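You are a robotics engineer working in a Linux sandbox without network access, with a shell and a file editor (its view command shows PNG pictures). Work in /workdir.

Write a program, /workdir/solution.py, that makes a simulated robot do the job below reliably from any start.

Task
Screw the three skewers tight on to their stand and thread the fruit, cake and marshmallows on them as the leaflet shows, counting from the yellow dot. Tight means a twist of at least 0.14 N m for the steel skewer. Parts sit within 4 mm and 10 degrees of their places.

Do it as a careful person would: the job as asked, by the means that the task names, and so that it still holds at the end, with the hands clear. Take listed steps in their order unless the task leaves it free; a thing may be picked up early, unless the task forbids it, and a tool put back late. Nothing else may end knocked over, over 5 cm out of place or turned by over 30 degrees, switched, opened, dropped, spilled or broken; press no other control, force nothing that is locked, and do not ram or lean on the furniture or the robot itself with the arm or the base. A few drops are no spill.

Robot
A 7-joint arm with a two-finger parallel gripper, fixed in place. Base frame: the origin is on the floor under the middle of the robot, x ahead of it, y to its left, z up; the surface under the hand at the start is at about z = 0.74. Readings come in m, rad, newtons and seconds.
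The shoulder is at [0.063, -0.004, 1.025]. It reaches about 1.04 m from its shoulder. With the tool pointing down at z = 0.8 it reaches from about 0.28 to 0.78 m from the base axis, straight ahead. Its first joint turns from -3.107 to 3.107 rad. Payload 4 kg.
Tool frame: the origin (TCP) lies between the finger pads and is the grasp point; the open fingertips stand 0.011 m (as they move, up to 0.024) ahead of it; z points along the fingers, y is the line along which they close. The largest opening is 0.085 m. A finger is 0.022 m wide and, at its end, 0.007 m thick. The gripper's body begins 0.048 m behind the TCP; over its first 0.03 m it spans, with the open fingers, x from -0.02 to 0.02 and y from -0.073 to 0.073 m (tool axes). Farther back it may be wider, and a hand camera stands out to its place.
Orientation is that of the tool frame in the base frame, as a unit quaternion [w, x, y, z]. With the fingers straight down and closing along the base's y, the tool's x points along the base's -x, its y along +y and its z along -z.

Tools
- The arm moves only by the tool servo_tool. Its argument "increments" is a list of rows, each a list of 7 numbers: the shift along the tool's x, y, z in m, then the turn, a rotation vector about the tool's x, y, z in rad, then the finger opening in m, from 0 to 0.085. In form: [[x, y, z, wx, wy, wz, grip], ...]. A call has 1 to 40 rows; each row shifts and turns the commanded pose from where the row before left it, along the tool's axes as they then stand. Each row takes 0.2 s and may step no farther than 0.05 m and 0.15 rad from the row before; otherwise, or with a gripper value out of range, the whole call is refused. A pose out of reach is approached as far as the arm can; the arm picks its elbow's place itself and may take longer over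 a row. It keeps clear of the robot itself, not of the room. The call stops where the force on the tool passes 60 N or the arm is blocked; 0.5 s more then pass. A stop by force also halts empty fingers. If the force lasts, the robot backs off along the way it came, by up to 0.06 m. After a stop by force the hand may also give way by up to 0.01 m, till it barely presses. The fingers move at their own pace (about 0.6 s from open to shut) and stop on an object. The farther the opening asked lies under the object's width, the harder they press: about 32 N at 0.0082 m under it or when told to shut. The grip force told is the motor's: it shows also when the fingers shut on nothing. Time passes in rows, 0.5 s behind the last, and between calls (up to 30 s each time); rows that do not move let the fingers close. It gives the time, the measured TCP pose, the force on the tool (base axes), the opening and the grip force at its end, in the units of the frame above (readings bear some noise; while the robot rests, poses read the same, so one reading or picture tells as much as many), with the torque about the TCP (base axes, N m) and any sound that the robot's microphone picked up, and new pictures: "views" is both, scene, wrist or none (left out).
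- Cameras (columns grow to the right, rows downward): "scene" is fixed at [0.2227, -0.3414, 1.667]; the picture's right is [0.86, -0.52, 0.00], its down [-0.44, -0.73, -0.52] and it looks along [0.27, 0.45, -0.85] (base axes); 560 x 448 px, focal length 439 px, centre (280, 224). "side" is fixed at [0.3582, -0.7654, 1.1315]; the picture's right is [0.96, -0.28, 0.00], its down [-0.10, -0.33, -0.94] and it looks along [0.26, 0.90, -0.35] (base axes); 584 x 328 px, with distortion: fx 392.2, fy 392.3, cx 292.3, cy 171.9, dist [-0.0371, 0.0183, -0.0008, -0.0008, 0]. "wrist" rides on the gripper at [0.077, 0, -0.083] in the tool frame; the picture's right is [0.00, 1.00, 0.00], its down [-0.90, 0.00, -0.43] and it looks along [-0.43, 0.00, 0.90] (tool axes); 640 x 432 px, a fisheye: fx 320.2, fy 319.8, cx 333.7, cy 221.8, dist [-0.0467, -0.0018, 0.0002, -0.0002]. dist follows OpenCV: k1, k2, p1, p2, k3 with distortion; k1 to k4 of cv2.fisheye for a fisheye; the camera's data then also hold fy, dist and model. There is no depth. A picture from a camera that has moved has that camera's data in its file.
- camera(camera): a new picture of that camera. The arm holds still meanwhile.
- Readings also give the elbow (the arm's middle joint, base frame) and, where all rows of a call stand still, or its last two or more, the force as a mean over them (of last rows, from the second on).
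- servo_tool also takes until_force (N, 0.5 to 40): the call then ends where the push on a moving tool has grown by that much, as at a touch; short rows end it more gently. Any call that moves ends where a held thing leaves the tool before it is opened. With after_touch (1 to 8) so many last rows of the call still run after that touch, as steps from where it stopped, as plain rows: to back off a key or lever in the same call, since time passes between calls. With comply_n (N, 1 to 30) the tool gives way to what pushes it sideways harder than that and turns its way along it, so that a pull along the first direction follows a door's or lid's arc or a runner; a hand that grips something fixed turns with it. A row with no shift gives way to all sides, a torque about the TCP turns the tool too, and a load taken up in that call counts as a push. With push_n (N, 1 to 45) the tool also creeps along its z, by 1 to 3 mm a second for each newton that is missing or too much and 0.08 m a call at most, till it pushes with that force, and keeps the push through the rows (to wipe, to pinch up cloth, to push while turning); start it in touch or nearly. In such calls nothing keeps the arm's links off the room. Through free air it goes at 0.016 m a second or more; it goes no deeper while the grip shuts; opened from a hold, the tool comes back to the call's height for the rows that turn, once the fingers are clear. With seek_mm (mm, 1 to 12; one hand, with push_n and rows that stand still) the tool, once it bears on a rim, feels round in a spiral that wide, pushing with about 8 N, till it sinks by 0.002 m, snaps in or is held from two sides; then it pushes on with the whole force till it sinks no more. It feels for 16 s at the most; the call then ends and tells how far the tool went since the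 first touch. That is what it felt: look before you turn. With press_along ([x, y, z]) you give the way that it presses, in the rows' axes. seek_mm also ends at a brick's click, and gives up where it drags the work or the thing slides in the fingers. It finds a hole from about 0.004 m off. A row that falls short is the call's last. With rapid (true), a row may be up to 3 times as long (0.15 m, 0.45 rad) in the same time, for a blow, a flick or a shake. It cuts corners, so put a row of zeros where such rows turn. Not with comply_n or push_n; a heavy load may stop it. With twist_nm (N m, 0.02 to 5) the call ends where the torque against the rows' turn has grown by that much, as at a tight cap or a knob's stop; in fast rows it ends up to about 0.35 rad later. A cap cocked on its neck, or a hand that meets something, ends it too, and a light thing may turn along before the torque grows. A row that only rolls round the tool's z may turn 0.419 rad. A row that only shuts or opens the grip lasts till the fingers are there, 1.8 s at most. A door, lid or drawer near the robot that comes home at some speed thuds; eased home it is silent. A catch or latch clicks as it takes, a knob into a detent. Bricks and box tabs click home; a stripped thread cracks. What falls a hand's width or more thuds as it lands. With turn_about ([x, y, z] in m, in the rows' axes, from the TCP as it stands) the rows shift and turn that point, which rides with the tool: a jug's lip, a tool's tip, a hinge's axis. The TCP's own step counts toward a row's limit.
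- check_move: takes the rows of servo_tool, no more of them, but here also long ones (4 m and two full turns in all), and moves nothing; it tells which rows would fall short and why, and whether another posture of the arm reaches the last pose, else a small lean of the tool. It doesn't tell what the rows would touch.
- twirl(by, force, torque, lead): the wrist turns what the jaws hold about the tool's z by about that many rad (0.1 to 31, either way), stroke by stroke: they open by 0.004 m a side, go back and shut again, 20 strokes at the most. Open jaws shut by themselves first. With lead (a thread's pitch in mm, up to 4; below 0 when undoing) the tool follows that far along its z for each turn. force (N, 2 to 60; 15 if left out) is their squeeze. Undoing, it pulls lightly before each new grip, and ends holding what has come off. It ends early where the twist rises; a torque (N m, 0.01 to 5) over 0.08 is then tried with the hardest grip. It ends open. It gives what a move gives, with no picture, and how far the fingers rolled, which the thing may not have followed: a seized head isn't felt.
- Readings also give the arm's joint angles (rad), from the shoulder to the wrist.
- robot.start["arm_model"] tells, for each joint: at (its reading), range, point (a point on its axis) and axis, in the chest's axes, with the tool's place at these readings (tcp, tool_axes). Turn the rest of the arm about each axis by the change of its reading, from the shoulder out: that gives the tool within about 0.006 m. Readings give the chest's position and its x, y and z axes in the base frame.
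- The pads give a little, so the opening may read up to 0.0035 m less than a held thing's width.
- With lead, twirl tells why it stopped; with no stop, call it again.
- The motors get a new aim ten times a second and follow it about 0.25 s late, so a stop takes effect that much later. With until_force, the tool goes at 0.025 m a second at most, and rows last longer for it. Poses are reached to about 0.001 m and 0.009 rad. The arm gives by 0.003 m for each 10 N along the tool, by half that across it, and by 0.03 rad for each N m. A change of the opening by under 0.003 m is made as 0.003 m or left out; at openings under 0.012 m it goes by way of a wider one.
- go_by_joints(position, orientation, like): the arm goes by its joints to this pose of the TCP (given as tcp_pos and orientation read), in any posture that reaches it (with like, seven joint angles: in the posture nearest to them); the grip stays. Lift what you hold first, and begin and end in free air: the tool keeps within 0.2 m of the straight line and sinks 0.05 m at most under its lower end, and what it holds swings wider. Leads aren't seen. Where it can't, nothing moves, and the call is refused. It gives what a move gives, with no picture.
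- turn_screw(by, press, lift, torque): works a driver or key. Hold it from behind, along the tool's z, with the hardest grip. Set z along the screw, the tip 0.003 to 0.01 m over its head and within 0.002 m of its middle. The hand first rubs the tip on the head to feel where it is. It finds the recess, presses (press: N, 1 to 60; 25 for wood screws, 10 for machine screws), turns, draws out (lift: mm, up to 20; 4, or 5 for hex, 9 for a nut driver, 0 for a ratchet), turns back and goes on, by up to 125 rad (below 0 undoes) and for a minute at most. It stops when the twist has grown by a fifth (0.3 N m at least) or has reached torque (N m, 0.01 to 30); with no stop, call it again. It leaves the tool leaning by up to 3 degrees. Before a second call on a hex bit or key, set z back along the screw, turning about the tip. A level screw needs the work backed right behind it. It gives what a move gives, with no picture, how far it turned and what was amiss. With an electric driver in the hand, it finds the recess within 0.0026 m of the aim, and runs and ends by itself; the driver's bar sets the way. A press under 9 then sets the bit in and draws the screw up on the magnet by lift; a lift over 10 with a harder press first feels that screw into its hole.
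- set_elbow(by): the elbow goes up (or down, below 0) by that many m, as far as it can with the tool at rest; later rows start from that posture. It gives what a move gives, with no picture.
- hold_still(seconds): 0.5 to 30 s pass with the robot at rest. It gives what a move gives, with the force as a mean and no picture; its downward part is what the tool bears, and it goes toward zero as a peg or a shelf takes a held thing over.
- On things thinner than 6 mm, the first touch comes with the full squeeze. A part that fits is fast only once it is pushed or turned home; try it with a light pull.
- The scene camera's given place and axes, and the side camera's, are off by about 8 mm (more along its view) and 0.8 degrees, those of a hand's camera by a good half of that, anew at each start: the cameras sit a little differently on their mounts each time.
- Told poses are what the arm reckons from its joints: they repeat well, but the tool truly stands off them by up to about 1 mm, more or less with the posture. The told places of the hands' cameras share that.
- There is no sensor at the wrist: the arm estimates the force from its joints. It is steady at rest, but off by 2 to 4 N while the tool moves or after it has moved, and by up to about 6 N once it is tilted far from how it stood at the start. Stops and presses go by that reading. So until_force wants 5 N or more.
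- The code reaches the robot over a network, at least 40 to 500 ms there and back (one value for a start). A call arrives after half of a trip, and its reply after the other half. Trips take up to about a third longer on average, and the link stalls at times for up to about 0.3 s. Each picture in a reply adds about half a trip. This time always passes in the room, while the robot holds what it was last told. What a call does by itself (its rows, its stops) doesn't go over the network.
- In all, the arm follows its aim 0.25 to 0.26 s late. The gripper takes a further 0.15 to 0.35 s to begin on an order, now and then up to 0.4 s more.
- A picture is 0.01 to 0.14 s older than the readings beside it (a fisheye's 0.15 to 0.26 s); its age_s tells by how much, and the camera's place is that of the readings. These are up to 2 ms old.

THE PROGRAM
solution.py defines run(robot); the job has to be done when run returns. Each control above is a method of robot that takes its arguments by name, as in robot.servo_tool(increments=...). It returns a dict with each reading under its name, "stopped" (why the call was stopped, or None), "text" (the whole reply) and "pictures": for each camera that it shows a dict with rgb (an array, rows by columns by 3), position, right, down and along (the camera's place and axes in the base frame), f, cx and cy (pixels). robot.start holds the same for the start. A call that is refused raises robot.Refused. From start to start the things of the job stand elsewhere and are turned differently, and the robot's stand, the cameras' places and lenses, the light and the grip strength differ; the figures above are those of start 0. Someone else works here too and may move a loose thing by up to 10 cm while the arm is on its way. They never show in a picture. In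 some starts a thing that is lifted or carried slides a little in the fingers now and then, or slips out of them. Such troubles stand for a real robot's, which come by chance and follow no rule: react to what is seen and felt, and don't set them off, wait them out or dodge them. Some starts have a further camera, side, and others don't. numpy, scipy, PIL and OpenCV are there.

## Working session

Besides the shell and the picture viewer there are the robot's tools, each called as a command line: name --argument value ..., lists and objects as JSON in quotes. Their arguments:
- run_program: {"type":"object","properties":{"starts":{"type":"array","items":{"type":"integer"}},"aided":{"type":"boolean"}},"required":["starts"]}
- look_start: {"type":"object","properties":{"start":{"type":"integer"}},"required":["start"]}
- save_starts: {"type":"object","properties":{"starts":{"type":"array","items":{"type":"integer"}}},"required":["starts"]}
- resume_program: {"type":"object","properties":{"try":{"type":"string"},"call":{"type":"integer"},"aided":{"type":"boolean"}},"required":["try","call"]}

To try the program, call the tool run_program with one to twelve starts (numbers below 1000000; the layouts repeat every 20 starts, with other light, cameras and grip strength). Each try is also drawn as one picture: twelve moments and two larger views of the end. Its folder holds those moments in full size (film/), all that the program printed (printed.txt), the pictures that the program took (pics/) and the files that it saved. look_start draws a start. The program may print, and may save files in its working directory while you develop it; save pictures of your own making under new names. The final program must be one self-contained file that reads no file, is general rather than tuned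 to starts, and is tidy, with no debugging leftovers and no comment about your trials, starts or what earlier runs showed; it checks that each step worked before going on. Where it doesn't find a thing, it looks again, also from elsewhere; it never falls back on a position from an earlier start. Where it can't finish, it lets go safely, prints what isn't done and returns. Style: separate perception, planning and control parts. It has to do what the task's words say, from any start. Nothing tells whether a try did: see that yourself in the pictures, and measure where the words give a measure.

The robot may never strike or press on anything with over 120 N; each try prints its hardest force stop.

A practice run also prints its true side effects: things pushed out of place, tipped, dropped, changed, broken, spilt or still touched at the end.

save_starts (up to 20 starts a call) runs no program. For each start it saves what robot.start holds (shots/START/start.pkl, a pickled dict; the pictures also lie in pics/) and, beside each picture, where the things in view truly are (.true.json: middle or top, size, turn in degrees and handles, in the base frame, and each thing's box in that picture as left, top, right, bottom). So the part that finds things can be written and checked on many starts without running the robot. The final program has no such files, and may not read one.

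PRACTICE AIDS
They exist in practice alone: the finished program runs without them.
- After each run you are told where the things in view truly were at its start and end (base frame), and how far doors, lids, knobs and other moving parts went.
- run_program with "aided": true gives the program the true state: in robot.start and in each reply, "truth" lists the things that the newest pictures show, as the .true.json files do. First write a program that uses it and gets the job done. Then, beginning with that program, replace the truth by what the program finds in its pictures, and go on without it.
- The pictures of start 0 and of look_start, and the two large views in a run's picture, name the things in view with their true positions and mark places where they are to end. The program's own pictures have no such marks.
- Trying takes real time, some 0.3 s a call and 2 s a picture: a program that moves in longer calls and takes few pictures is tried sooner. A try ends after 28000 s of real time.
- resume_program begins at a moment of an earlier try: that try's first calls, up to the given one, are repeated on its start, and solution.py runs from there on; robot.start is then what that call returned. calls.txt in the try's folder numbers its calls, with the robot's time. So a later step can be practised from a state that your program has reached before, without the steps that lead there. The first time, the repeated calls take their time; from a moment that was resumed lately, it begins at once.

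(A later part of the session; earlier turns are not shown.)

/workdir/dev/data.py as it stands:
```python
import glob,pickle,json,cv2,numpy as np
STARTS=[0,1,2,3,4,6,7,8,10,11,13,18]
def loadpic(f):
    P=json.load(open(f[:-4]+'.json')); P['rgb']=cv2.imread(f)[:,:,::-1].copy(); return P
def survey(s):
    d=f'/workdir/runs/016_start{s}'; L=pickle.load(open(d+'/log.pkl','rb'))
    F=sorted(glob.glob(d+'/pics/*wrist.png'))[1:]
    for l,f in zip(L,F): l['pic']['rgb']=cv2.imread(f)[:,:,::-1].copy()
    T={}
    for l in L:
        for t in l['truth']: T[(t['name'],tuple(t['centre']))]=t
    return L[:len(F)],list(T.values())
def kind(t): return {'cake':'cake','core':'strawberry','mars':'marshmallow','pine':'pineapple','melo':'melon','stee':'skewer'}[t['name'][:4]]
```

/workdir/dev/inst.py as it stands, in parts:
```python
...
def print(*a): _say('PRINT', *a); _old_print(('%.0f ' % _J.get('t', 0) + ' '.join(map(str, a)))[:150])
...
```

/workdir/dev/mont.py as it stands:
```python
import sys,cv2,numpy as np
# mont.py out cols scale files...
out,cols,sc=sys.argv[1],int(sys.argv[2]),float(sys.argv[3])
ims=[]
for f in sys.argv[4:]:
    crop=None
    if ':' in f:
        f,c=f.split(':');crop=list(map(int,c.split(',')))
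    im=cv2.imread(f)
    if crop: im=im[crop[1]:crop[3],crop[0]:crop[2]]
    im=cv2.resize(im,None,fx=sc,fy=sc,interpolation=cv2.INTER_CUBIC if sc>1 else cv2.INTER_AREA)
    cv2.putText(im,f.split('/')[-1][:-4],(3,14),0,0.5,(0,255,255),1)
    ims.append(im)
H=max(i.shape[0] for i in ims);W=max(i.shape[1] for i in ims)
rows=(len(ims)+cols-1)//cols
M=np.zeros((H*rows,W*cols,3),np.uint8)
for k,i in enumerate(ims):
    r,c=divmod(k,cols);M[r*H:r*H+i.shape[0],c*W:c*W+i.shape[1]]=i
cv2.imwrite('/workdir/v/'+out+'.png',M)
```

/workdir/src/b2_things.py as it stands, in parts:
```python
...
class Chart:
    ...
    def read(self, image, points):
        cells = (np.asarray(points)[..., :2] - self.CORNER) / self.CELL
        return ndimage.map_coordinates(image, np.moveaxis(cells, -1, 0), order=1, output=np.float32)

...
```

View /workdir/v/a.png

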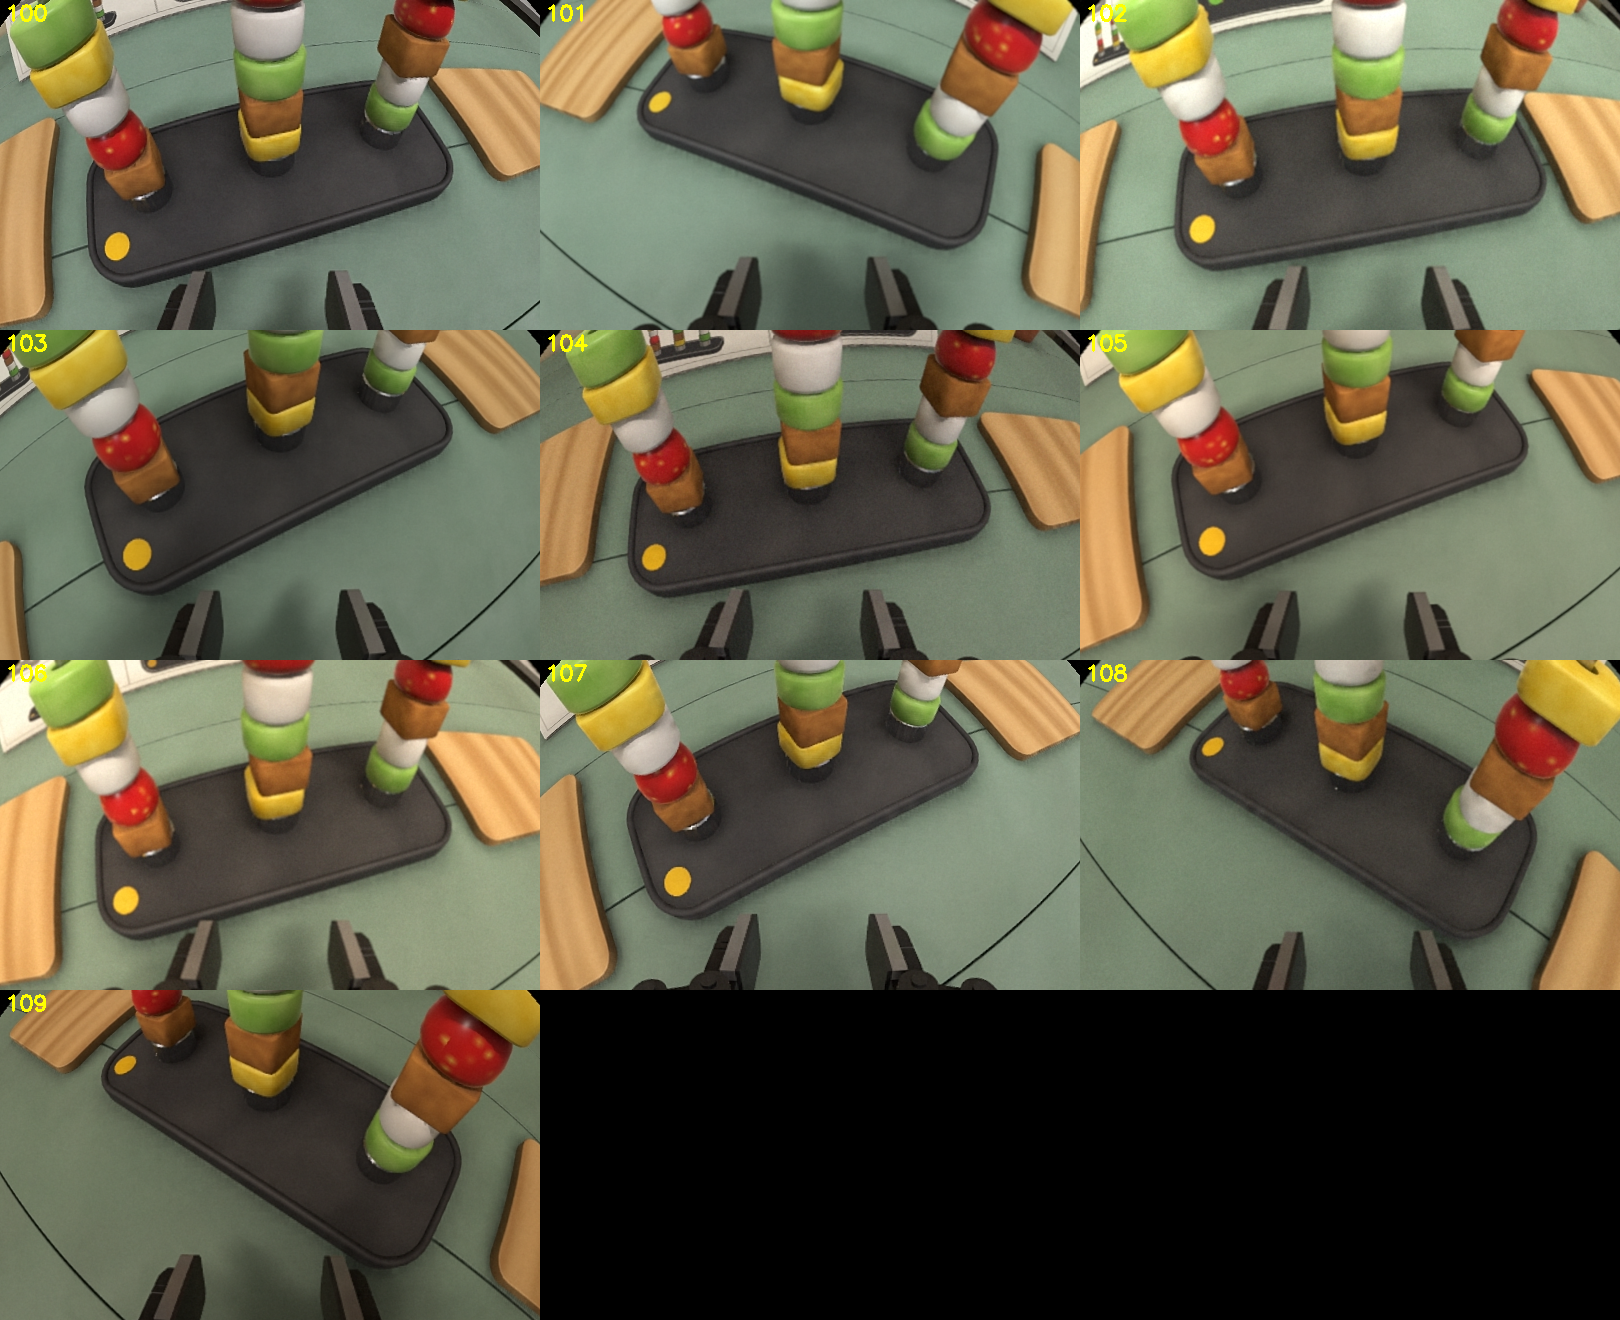

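```bash
cd /workdir && ls -l --time-style=full-iso runs/031_start10[059]/printed.txt runs/031_start10[059]/calls.txt runs/031_start109/pics/999* 2>/dev/null| awk '{print $7, $9}'; ls -ld --time-style=full-iso runs/031_start*/pics | awk '{print $7}' | tr '\n' ' '; cat runs/031_start100/pics/993_wrist.json | cut -c1-600; cat > dev/berries.py <<'E'
import sys,cv2,glob,json,re,numpy as np
def load(f):
    j=json.load(open(f[:-4]+'.json')); return j
def proj(j,p):
    R=np.column_stack([j['right'],j['down'],j['along']]); q=(np.array(p)-j['position'])@R
    o=np.hypot(q[0],q[1]); a=np.arctan2(o,q[2]); a*=np.polyval([*j['dist'][3::-1],1.0],a*a)
    return q[:2]/o*a*np.array([j['f'],j['fy']])+[j['cx'],j['cy']]
rows=[]
for arg in sys.argv[1:]:
    run,x,y=arg.split(','); x,y=float(x),float(y)
    fs=sorted(glob.glob(f'runs/{run}/pics/*_wrist.png'),key=lambda f:int(re.search(r'(\d+)_wrist',f)[1]))
    js=[load(f) for f in fs]; row=[]
    for dy,z in ((0.08,.816),(0,.884),(-0.08,.864)):
        p=np.array([x,y+dy,z]); best=None
        for f,j in zip(fs,js):
            c=np.array(j['position']); d=np.linalg.norm(c-p); el=np.degrees(np.arcsin((c[2]-z)/d))
            if not (0.1<d<0.3 and el<48): continue
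            u=proj(j,p)
            if not (50<u[0]<590 and 35<u[1]<300): continue
            im=cv2.imread(f); b,g,r=im[int(u[1])-3:int(u[1])+4,int(u[0])-3:int(u[0])+4].reshape(-1,3).mean(0)
            if r>2.5*g and r>60 and (best is None or el+60*d<best[0]): best=(el+60*d,im,u,d,el,j)
        if best is None: row.append(np.zeros((200,160,3),np.uint8)); continue
        _,im,u,d,el,j=best; up=proj(j,p+[0,0,0.01])-u; ang=np.degrees(np.arctan2(up[0],-up[1]))
        M=cv2.getRotationMatrix2D(tuple(map(float,u)),ang,d*10.5); M[:,2]+=np.array([80,100])-u
        c=cv2.warpAffine(im,M,(160,200),flags=cv2.INTER_CUBIC); cv2.putText(c,'%s %d'%(run[-3:],el),(2,14),0,0.5,(0,255,255),1); row.append(c)
    rows.append(np.hstack(row))
while len(rows)%3: rows.append(rows[0]*0)
cv2.imwrite('v/a.png',np.vstack([np.hstack(rows[k:k+3]) for k in range(0,len(rows),3)]))
E
python3 dev/berries.py 031_start100,.585,.15 031_start101,.584,-.1 031_start102,.585,.2 031_start103,.585,.05 031_start104,.634,.15 031_start105,.585,.1 031_start106,.584,.15 031_start107,.584,.05 031_start108,.585,0 031_start109,.585,0
```

```text
00:00:00.000000000 runs/031_start100/calls.txt
06:49:47.279727943 runs/031_start100/printed.txt
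00:00:00.000000000 runs/031_start105/calls.txt
06:50:49.271918373 runs/031_start105/printed.txt
00:00:00.000000000 runs/031_start109/calls.txt
06:58:55.272456068 runs/031_start109/printed.txt
06:49:46.008245034 06:55:40.267152879 06:55:19.712975018 06:57:50.440376566 06:49:19.423043019 06:50:46.912664516 06:48:36.778432357 06:51:58.220523569 06:46:54.967094206 06:58:53.575142214 {"position": [0.4914, 0.3558, 0.8727], "right": [0.6104, -0.7921, 0.0051], "down": [-0.7887, -0.6071, 0.0964], "along": [-0.0732, -0.0629, -0.9953], "f": 320.2, "cx": 333.7, "cy": 221.8, "fy": 319.8, "dist": [-0.0467, -0.0018, 0.0002, -0.0002], "model": "fisheye", "age_s": 0.2}
```

View /workdir/v/a.png

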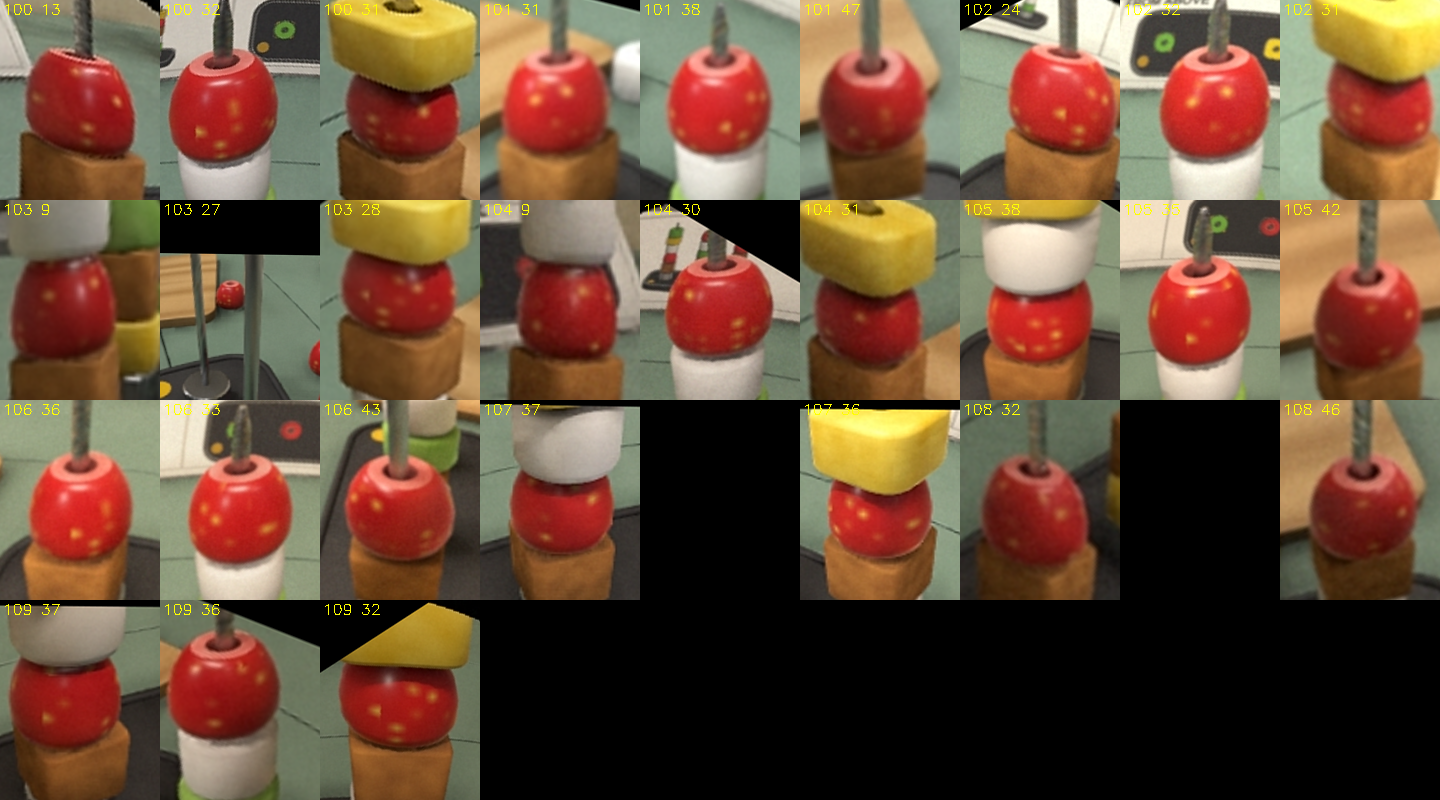

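```bash
cd /workdir && python3 - <<'E'
s=open('dev/berries.py').read()
s=s.replace("if not (0.1<d<0.3 and el<48): continue","if not (abs(c[2]-1.078)<0.004 and abs(c[1]-p[1])<0.05 and 0.3<c[0]<0.6) or best: continue").replace("d*10.5","d*12")
open('dev/berries.py','w').write(s)
E
python3 dev/berries.py 031_start100,.585,.15 031_start101,.584,-.1 031_start102,.585,.2 031_start103,.585,.05 031_start104,.634,.15 031_start105,.585,.1 031_start106,.584,.15 031_start107,.584,.05 031_start108,.585,0 031_start109,.585,0
python3 - <<'E'
import json,glob,re
L=open('/workdir/runs/031_start100/calls.txt').read().split('\n')
for l in L:
    p=l.split()
    if len(p)>3 and p[3]=='camera' and 830<float(p[1])<1080:
        j=json.load(open('/workdir/runs/031_start100/pics/%03d_wrist.json'%int(p[0]))); print(p[0],p[1],j['position'],end=' | ')
E
```

```text
Traceback (most recent call last):
  File "<stdin>", line 6, in <module>
FileNotFoundError: [Errno 2] No such file or directory: '/workdir/runs/031_start100/pics/381_wrist.json'
```

View /workdir/v/a.png

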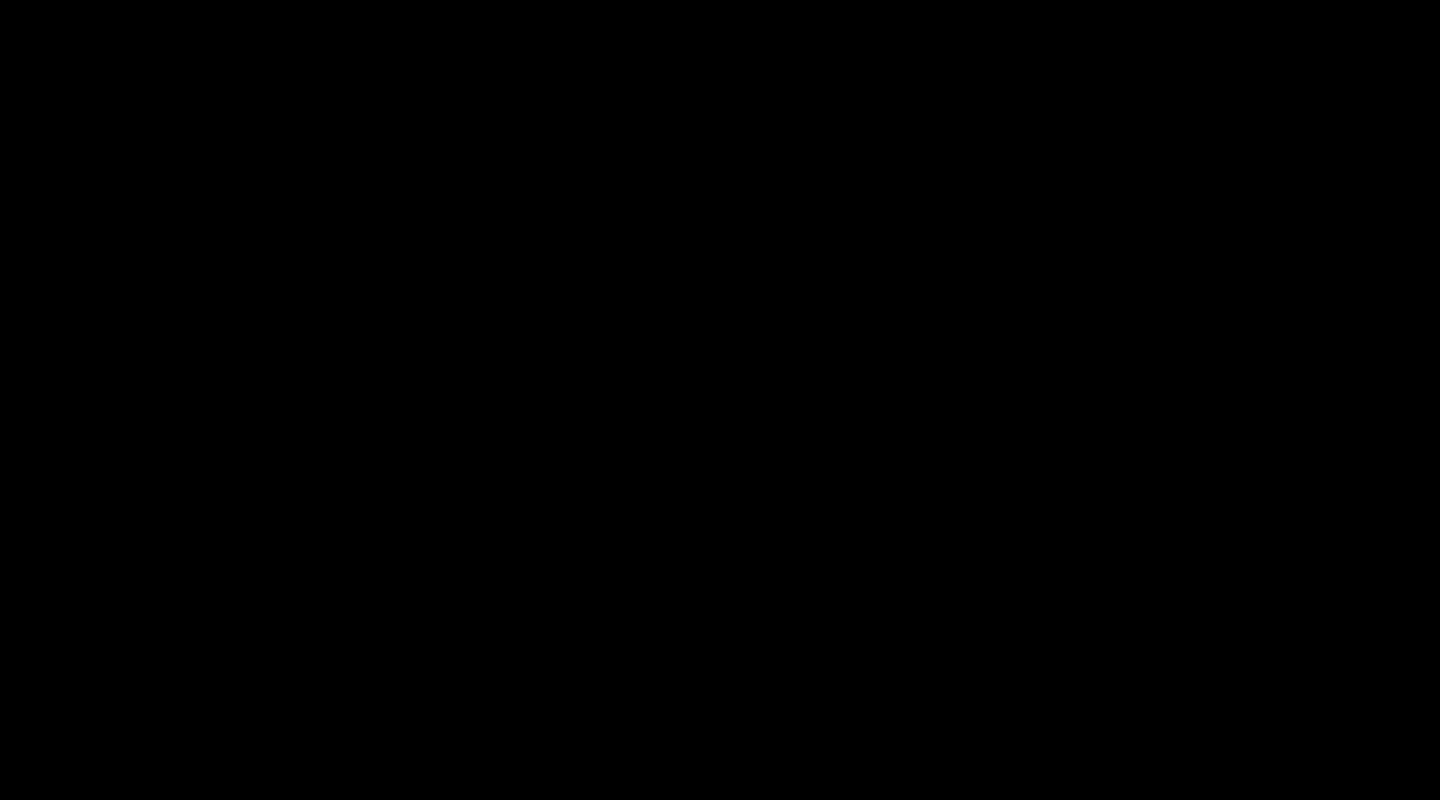

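```bash
cd /workdir && python3 - <<'E'
import json,glob,re
fs=sorted(glob.glob('runs/031_start100/pics/*_wrist.json'),key=lambda f:int(re.search(r'(\d+)_wrist',f)[1]))
T=[l.split() for l in open('runs/031_start100/calls.txt') if 'camera' in l]
print(len(fs),len(T), fs[0], T[0])
for f,t in zip(fs[len(fs)-len(T):],T):
    if 780<float(t[1])<1080:
        j=json.load(open(f)); print(re.search(r'(\d+)_wrist',f)[1],t[0],t[1],[round(v,3) for v in j['position']],j['along'][2])
E
```

```text
190 189 runs/031_start100/pics/000_wrist.json ['3', '10.3', 's', 'camera']
426 381 840.3 [0.551, -0.018, 0.933] -0.8707
479 433 900.1 [0.526, 0.405, 0.971] -0.9106
485 439 909.0 [0.526, 0.404, 0.891] -0.9105
491 445 915.9 [0.526, 0.405, 0.971] -0.9105
495 449 928.0 [0.499, 0.231, 1.075] -0.9068
499 452 930.9 [0.56, 0.231, 1.066] -0.9073
502 455 933.7 [0.56, 0.231, 1.047] -0.9073
505 458 939.9 [0.559, 0.231, 0.947] -0.9045
510 463 946.8 [0.561, 0.232, 1.099] -0.9066
514 467 955.1 [0.457, 0.505, 1.109] -0.9858
517 470 959.4 [0.469, 0.155, 1.11] -0.9867
520 473 963.6 [0.445, -0.167, 1.109] -0.9861
523 476 968.3 [0.464, -0.493, 1.109] -0.9859
526 479 972.6 [0.692, -0.462, 1.109] -1.0
529 482 976.3 [0.706, -0.157, 1.109] -0.9991
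533 485 980.6 [0.719, 0.178, 1.109] -0.9989
536 488 983.8 [0.674, 0.427, 1.11] -1.0
539 491 990.4 [0.509, 0.23, 1.077] -0.968
543 495 1003.4 [0.435, 0.245, 0.938] -0.9673
550 502 1018.0 [0.546, -0.127, 0.862] -0.4184
556 508 1026.9 [0.539, -0.126, 0.781] -0.4174
569 520 1041.4 [0.539, -0.126, 0.862] -0.4166
574 525 1052.2 [0.527, 0.141, 1.073] -0.9083
577 528 1054.6 [0.557, 0.145, 1.063] -0.9067
580 531 1057.4 [0.557, 0.144, 1.045] -0.9074
583 534 1063.6 [0.556, 0.145, 0.945] -0.9066
591 542 1078.8 [0.508, 0.151, 1.078] -0.9672
```

```bash
cd /workdir && python3 - <<'E'
s=open('dev/berries.py').read()
a=s.index("            im=cv2.imread(f); b,g,r"); b=s.index("        if best is None")
s=s[:a]+"""            im=cv2.imread(f); w=im[int(u[1])-14:int(u[1])+15,int(u[0])-14:int(u[0])+15].astype(float)
            if j['along'][2]<-0.95 and np.mean((w[...,2]>2.2*w[...,1])&(w[...,2]>50))>0.35: best=(0,im,u,d,el,j)
"""+s[b:]
open('dev/berries.py','w').write(s)
E
python3 dev/berries.py 031_start100,.585,.15 031_start101,.584,-.1 031_start102,.585,.2 031_start103,.585,.05 031_start104,.634,.15 031_start105,.585,.1 031_start106,.584,.15 031_start107,.584,.05 031_start108,.585,0 031_start109,.585,0
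cd runs/031_start100/pics; python3 /workdir/dev/mont.py b 3 1.2 491_wrist.png:130,100,530,432 499_wrist.png:130,100,530,432 502_wrist.png:130,100,530,432 505_wrist.png:130,100,530,432 510_wrist.png:130,100,530,432 539_wrist.png:130,100,530,432; sed -n 455,464p ../calls.txt | tr '\n' '|'
```

```text
455 933.7 s camera|456 938.7 s servo_tool|457 939.8 s hold_still|458 939.9 s camera|459 941.9 s servo_tool|460 943.0 s servo_tool|461 945.5 s servo_tool|462 946.7 s hold_still|463 946.8 s camera|464 950.6 s go_by_joints|
```

View /workdir/v/a.png

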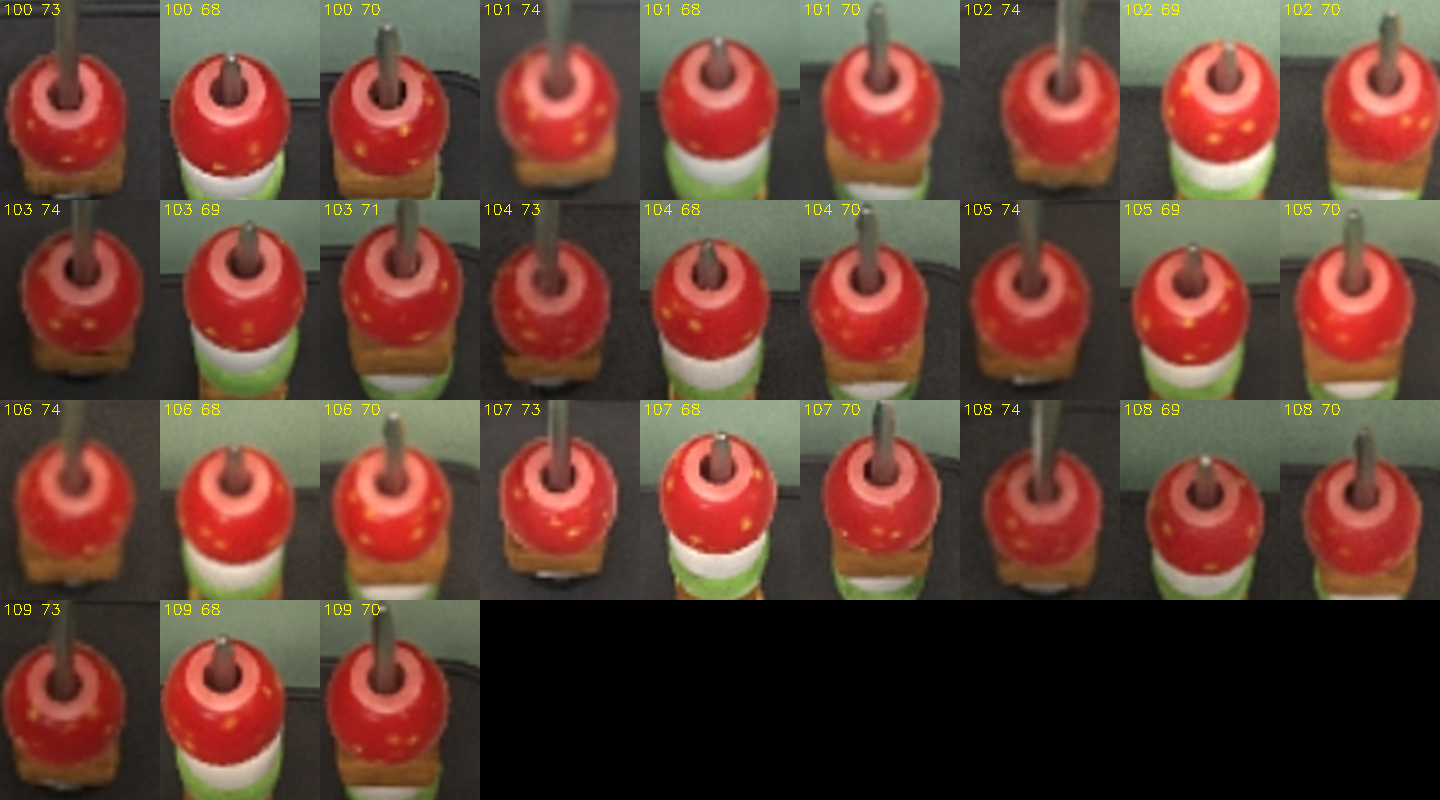

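View /workdir/v/b.png

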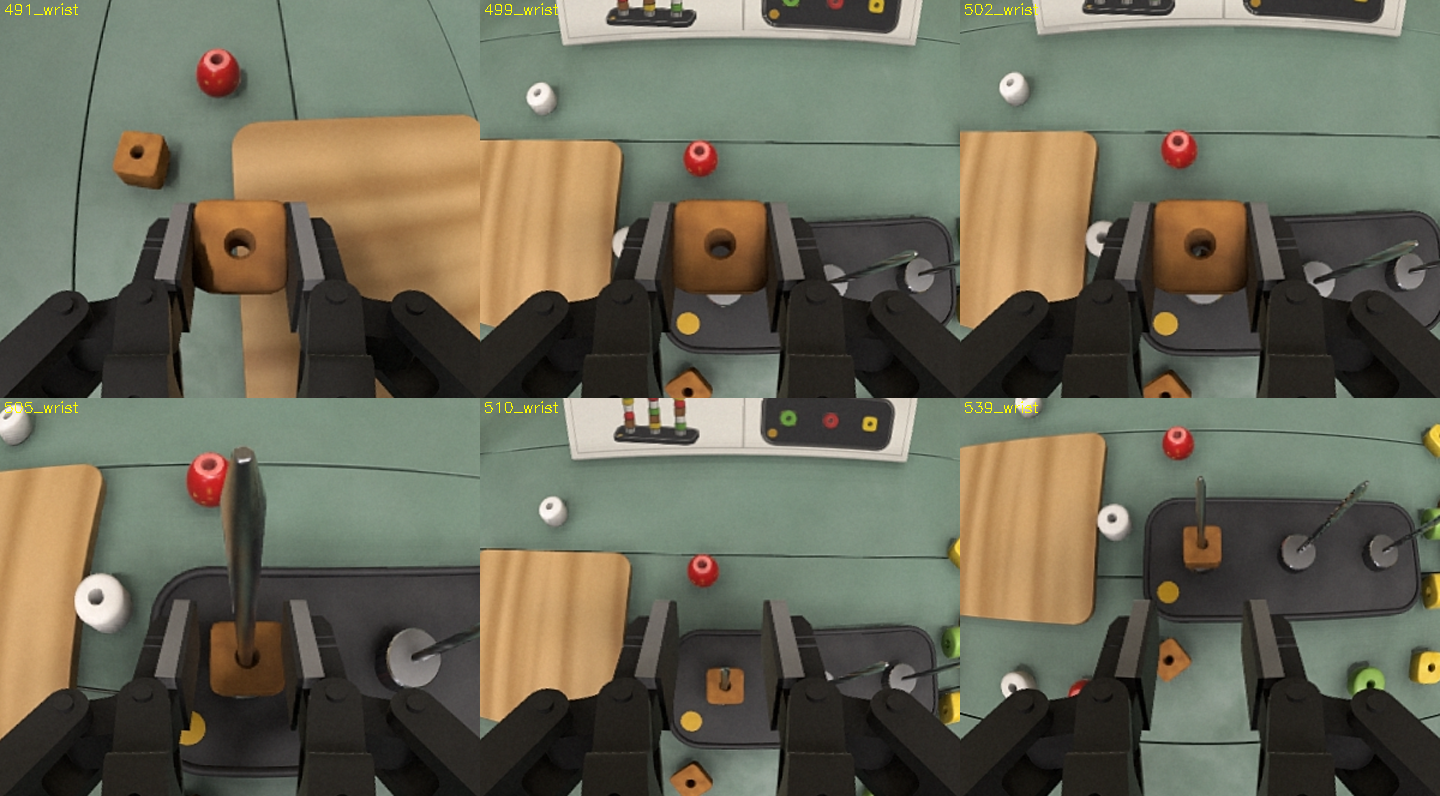

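```bash
cd /workdir && cat > dev/setbacks.py <<'E'
import sys,cv2,glob,json,re,numpy as np
rows=[]
for run in sys.argv[1:]:
    fs=sorted(glob.glob(f'runs/{run}/pics/*_wrist.png'),key=lambda f:int(re.search(r'(\d+)_wrist',f)[1]))
    T=['0']+[l.split()[1] for l in open(f'runs/{run}/calls.txt') if 'camera' in l]
    z=[abs(json.load(open(f[:-4]+'.json'))['position'][2]-1.1095)<0.003 for f in fs]
    k=12
    while k<len(fs)-7:
        if all(z[k:k+7]):
            row=[]
            for i in range(k-4,k):
                im=cv2.resize(cv2.imread(fs[i])[60:432,100:560],None,fx=.75,fy=.75,interpolation=cv2.INTER_AREA)
                cv2.putText(im,'%s %s t%s'%(run[-3:],re.search(r'(\d+)_wrist',fs[i])[1],T[i]),(3,14),0,0.5,(0,255,255),1); row.append(im)
            rows.append(np.hstack(row)); k+=8
        else: k+=1
print(len(rows))
for n in range(0,len(rows),5): cv2.imwrite('v/%s.png'%'abcdef'[n//5],np.vstack(rows[n:n+5]))
E
python3 dev/setbacks.py 031_start100 031_start102 031_start104 031_start106 031_start107 031_start109
```

```text
10
```

View /workdir/v/a.png

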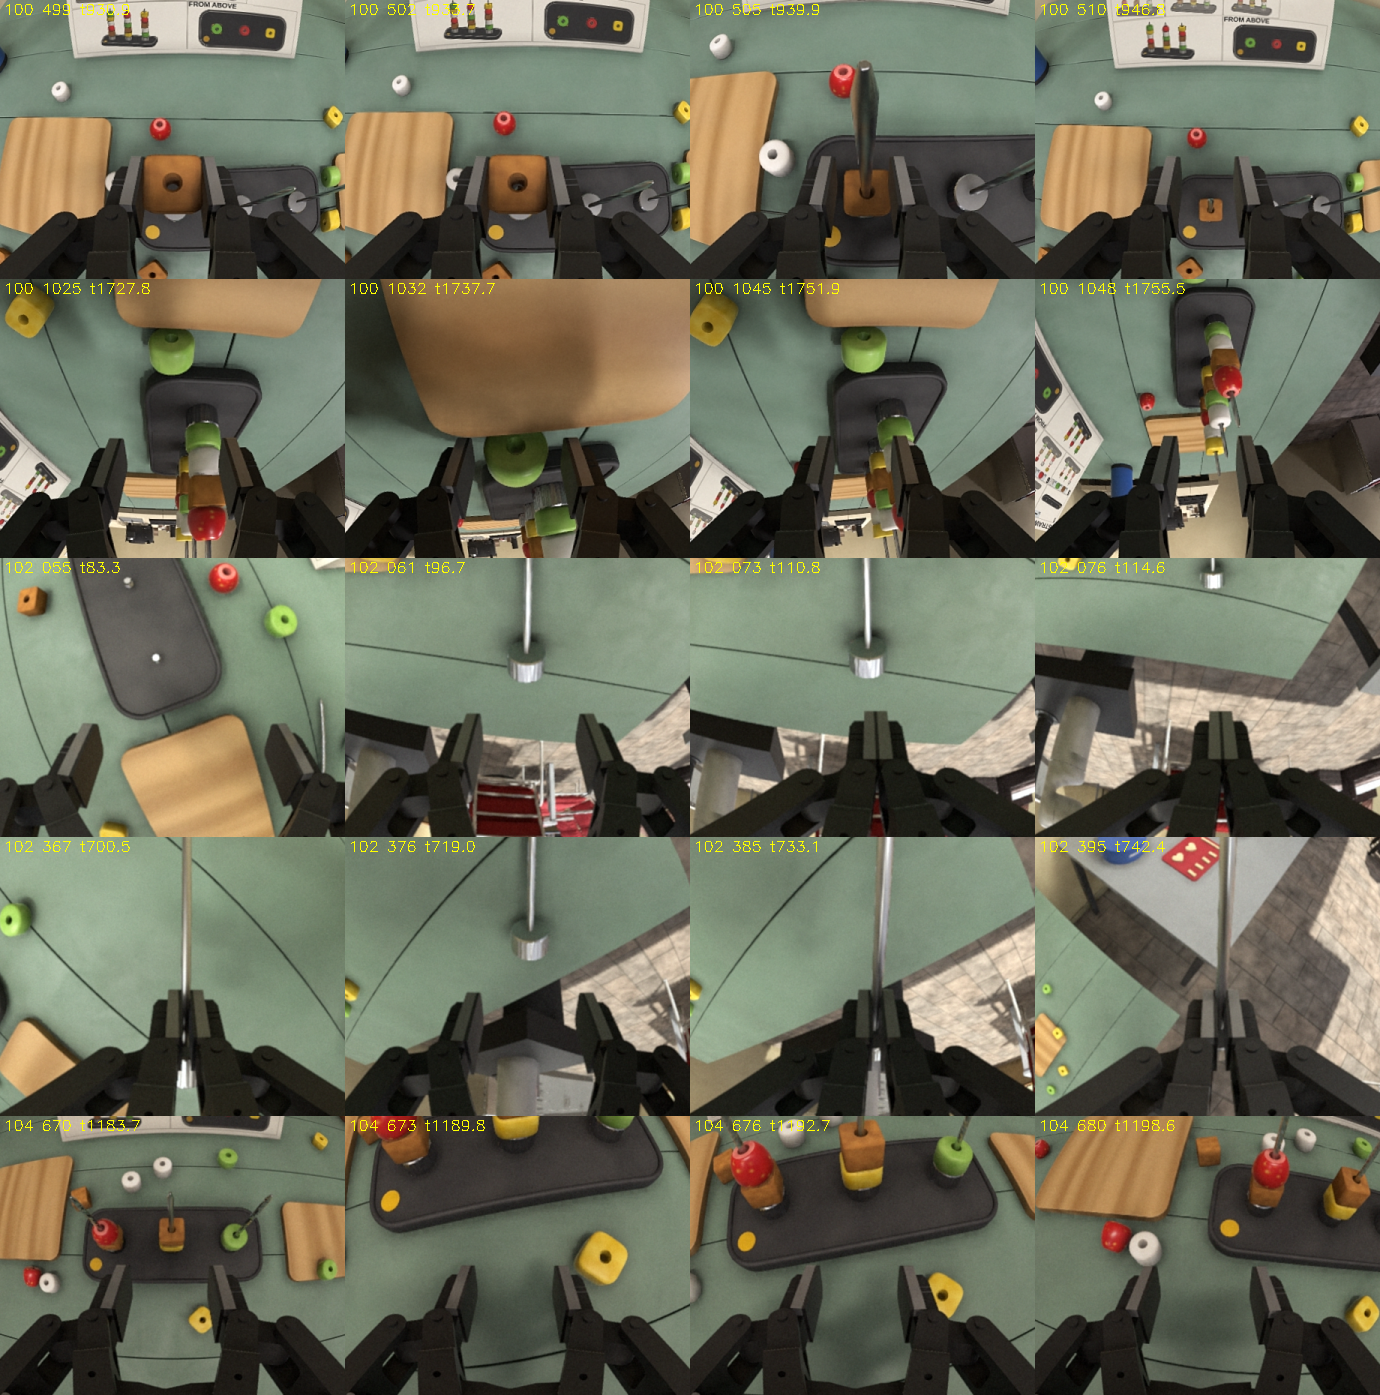

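View /workdir/v/b.png

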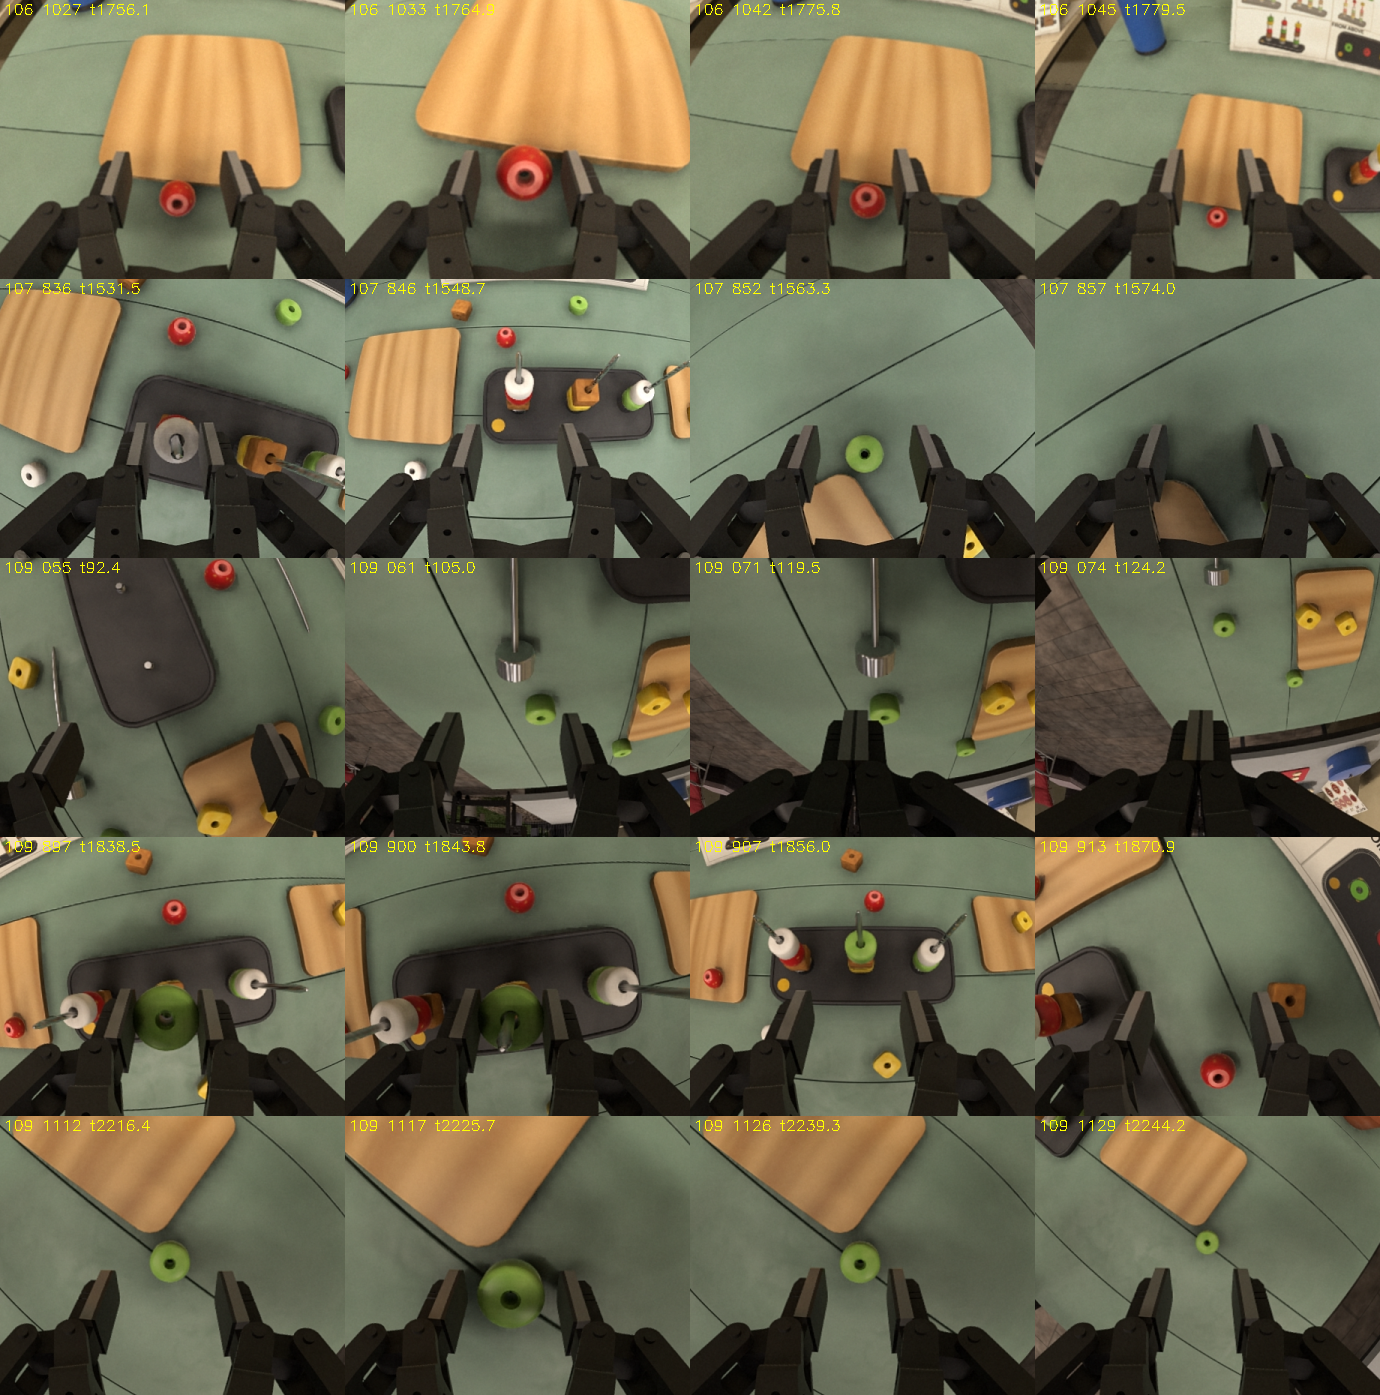

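```bash
cd /workdir && cat dev/P.py | head -60; cat dev/par.sh
```

```text
import glob,sys
sys.path.insert(0,'/workdir/dev')
for _f in sorted(glob.glob('/workdir/src/[a-e]*.py')): exec(compile(open(_f).read(),_f,'exec'))
from data import *
def views_of(L,mount=Pose(np.zeros(3))): return [View(l['pic'],Pose(l['p'],l['R']),l['w'],mount) for l in L if l['cam']=='wrist']
def draw(rgb,view,model,pose,size=60,sc=4,reach=2):
    c=view.project(pose.p); x0,y0=int(c[0]-size),int(c[1]-size)
    M=np.float32([[sc,0,-x0*sc+sc/2],[0,sc,-y0*sc+sc/2]]); im=cv2.warpAffine(rgb[:,:,::-1],M,(2*size*sc,2*size*sc),flags=cv2.INTER_CUBIC)
    for v,e in match_edges(model,pose,[view],reach):
        for p,a in zip(v.project(e.points),e.agreement()):
            cv2.circle(im,(int((p[0]-x0)*sc+sc/2),int((p[1]-y0)*sc+sc/2)),1,(255,255,0) if a>0.4 else (255,0,255),-1)
    return im
def sheet(ims,cols,name='a'):
    H=max(i.shape[0] for i in ims);W=max(i.shape[1] for i in ims); M=np.zeros((H*((len(ims)+cols-1)//cols),W*cols,3),np.uint8)
    for k,i in enumerate(ims): r,c=divmod(k,cols);M[r*H:r*H+i.shape[0],c*W:c*W+i.shape[1]]=i if i.ndim==3 else i[...,None]
    cv2.imwrite(f'/workdir/v/{name}.png',M)
def tint_of(V): return table_tint(V,0.74)
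def calibrated(s):
    m,p,R,t=pickle.load(open('/workdir/dev/cal2.pkl','rb'))[s]; L,T=survey(s); V=views_of(L,mount_pose(m))
    for v in V: v.sort_colours(t)
    return L,T,V,Stand(Pose(p,R))
KINDS={'skewer':SKEWER,**FOODS}
class Run:
    def __init__(s,name):
        s.d=glob.glob(f'/workdir/runs/{name}*')[0] if '_' not in name else f'/workdir/runs/{name}'
        s.L={l['n']:l for l in pickle.load(open(s.d+'/log.pkl','rb'))}
        s.F=dict(zip(s.L,sorted(glob.glob(s.d+'/pics/*wrist.png'),key=lambda f:int(f.split('/')[-1].split('_')[0]))[-len(s.L):]))
        last=[l for l in s.L.values() if l['stand']]
        s.mount,s.tint=(Pose(*last[0]['mount']),last[0]['tint']) if last else (Pose(np.zeros(3)),None)
    def rgb(s,n): return cv2.imread(s.F[n])[:,:,::-1].copy()
    def view(s,n,mount=None):
        l=s.L[n]; v=View({**l['pic'],'rgb':s.rgb(n)},Pose(l['p'],l['R']),l['w'],mount or s.mount)
        if s.tint is not None: v.sort_colours(s.tint)
        return v
    def stand(s,n):
        p,b,k=s.L[n]['stand']; st=Stand(Pose(*p)); st.bare=b.copy(); st.stacks=[[FOODS[x] for x in a] for a in k]; return st
    def held(s,n):
        h=s.L[n]['held']; return h and Thing(KINDS[h[0]],Pose(*h[1]),h[2])
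    def by(s,name): return [n for n,l in s.L.items() if l['by'] and l['by'][0]==name]
def full(rgb,view,items,reach=2):
    im=cv2.resize(rgb[:,:,::-1],None,fx=1.5,fy=1.5,interpolation=cv2.INTER_CUBIC)
    for model,pose in items:
        for v,e in match_edges(model,pose,[view],reach):
            for p,a in zip(v.project(e.points),e.agreement()): cv2.circle(im,(int(p[0]*1.5+.25),int(p[1]*1.5+.25)),1,(255,255,0) if a>0.4 else (255,0,255),-1)
    return im
#!/bin/bash
# par.sh script args... : halves the arguments over two processes
cd /workdir/dev; s=$1; shift; n=$(( ($#+1)/2 )); export OMP_NUM_THREADS=1 OPENBLAS_NUM_THREADS=1
python3 $s "${@:1:$n}" > /tmp/o1 2>&1 & python3 $s "${@:$((n+1))}" > /tmp/o2 2>&1; wait; cat /tmp/o1 /tmp/o2
```

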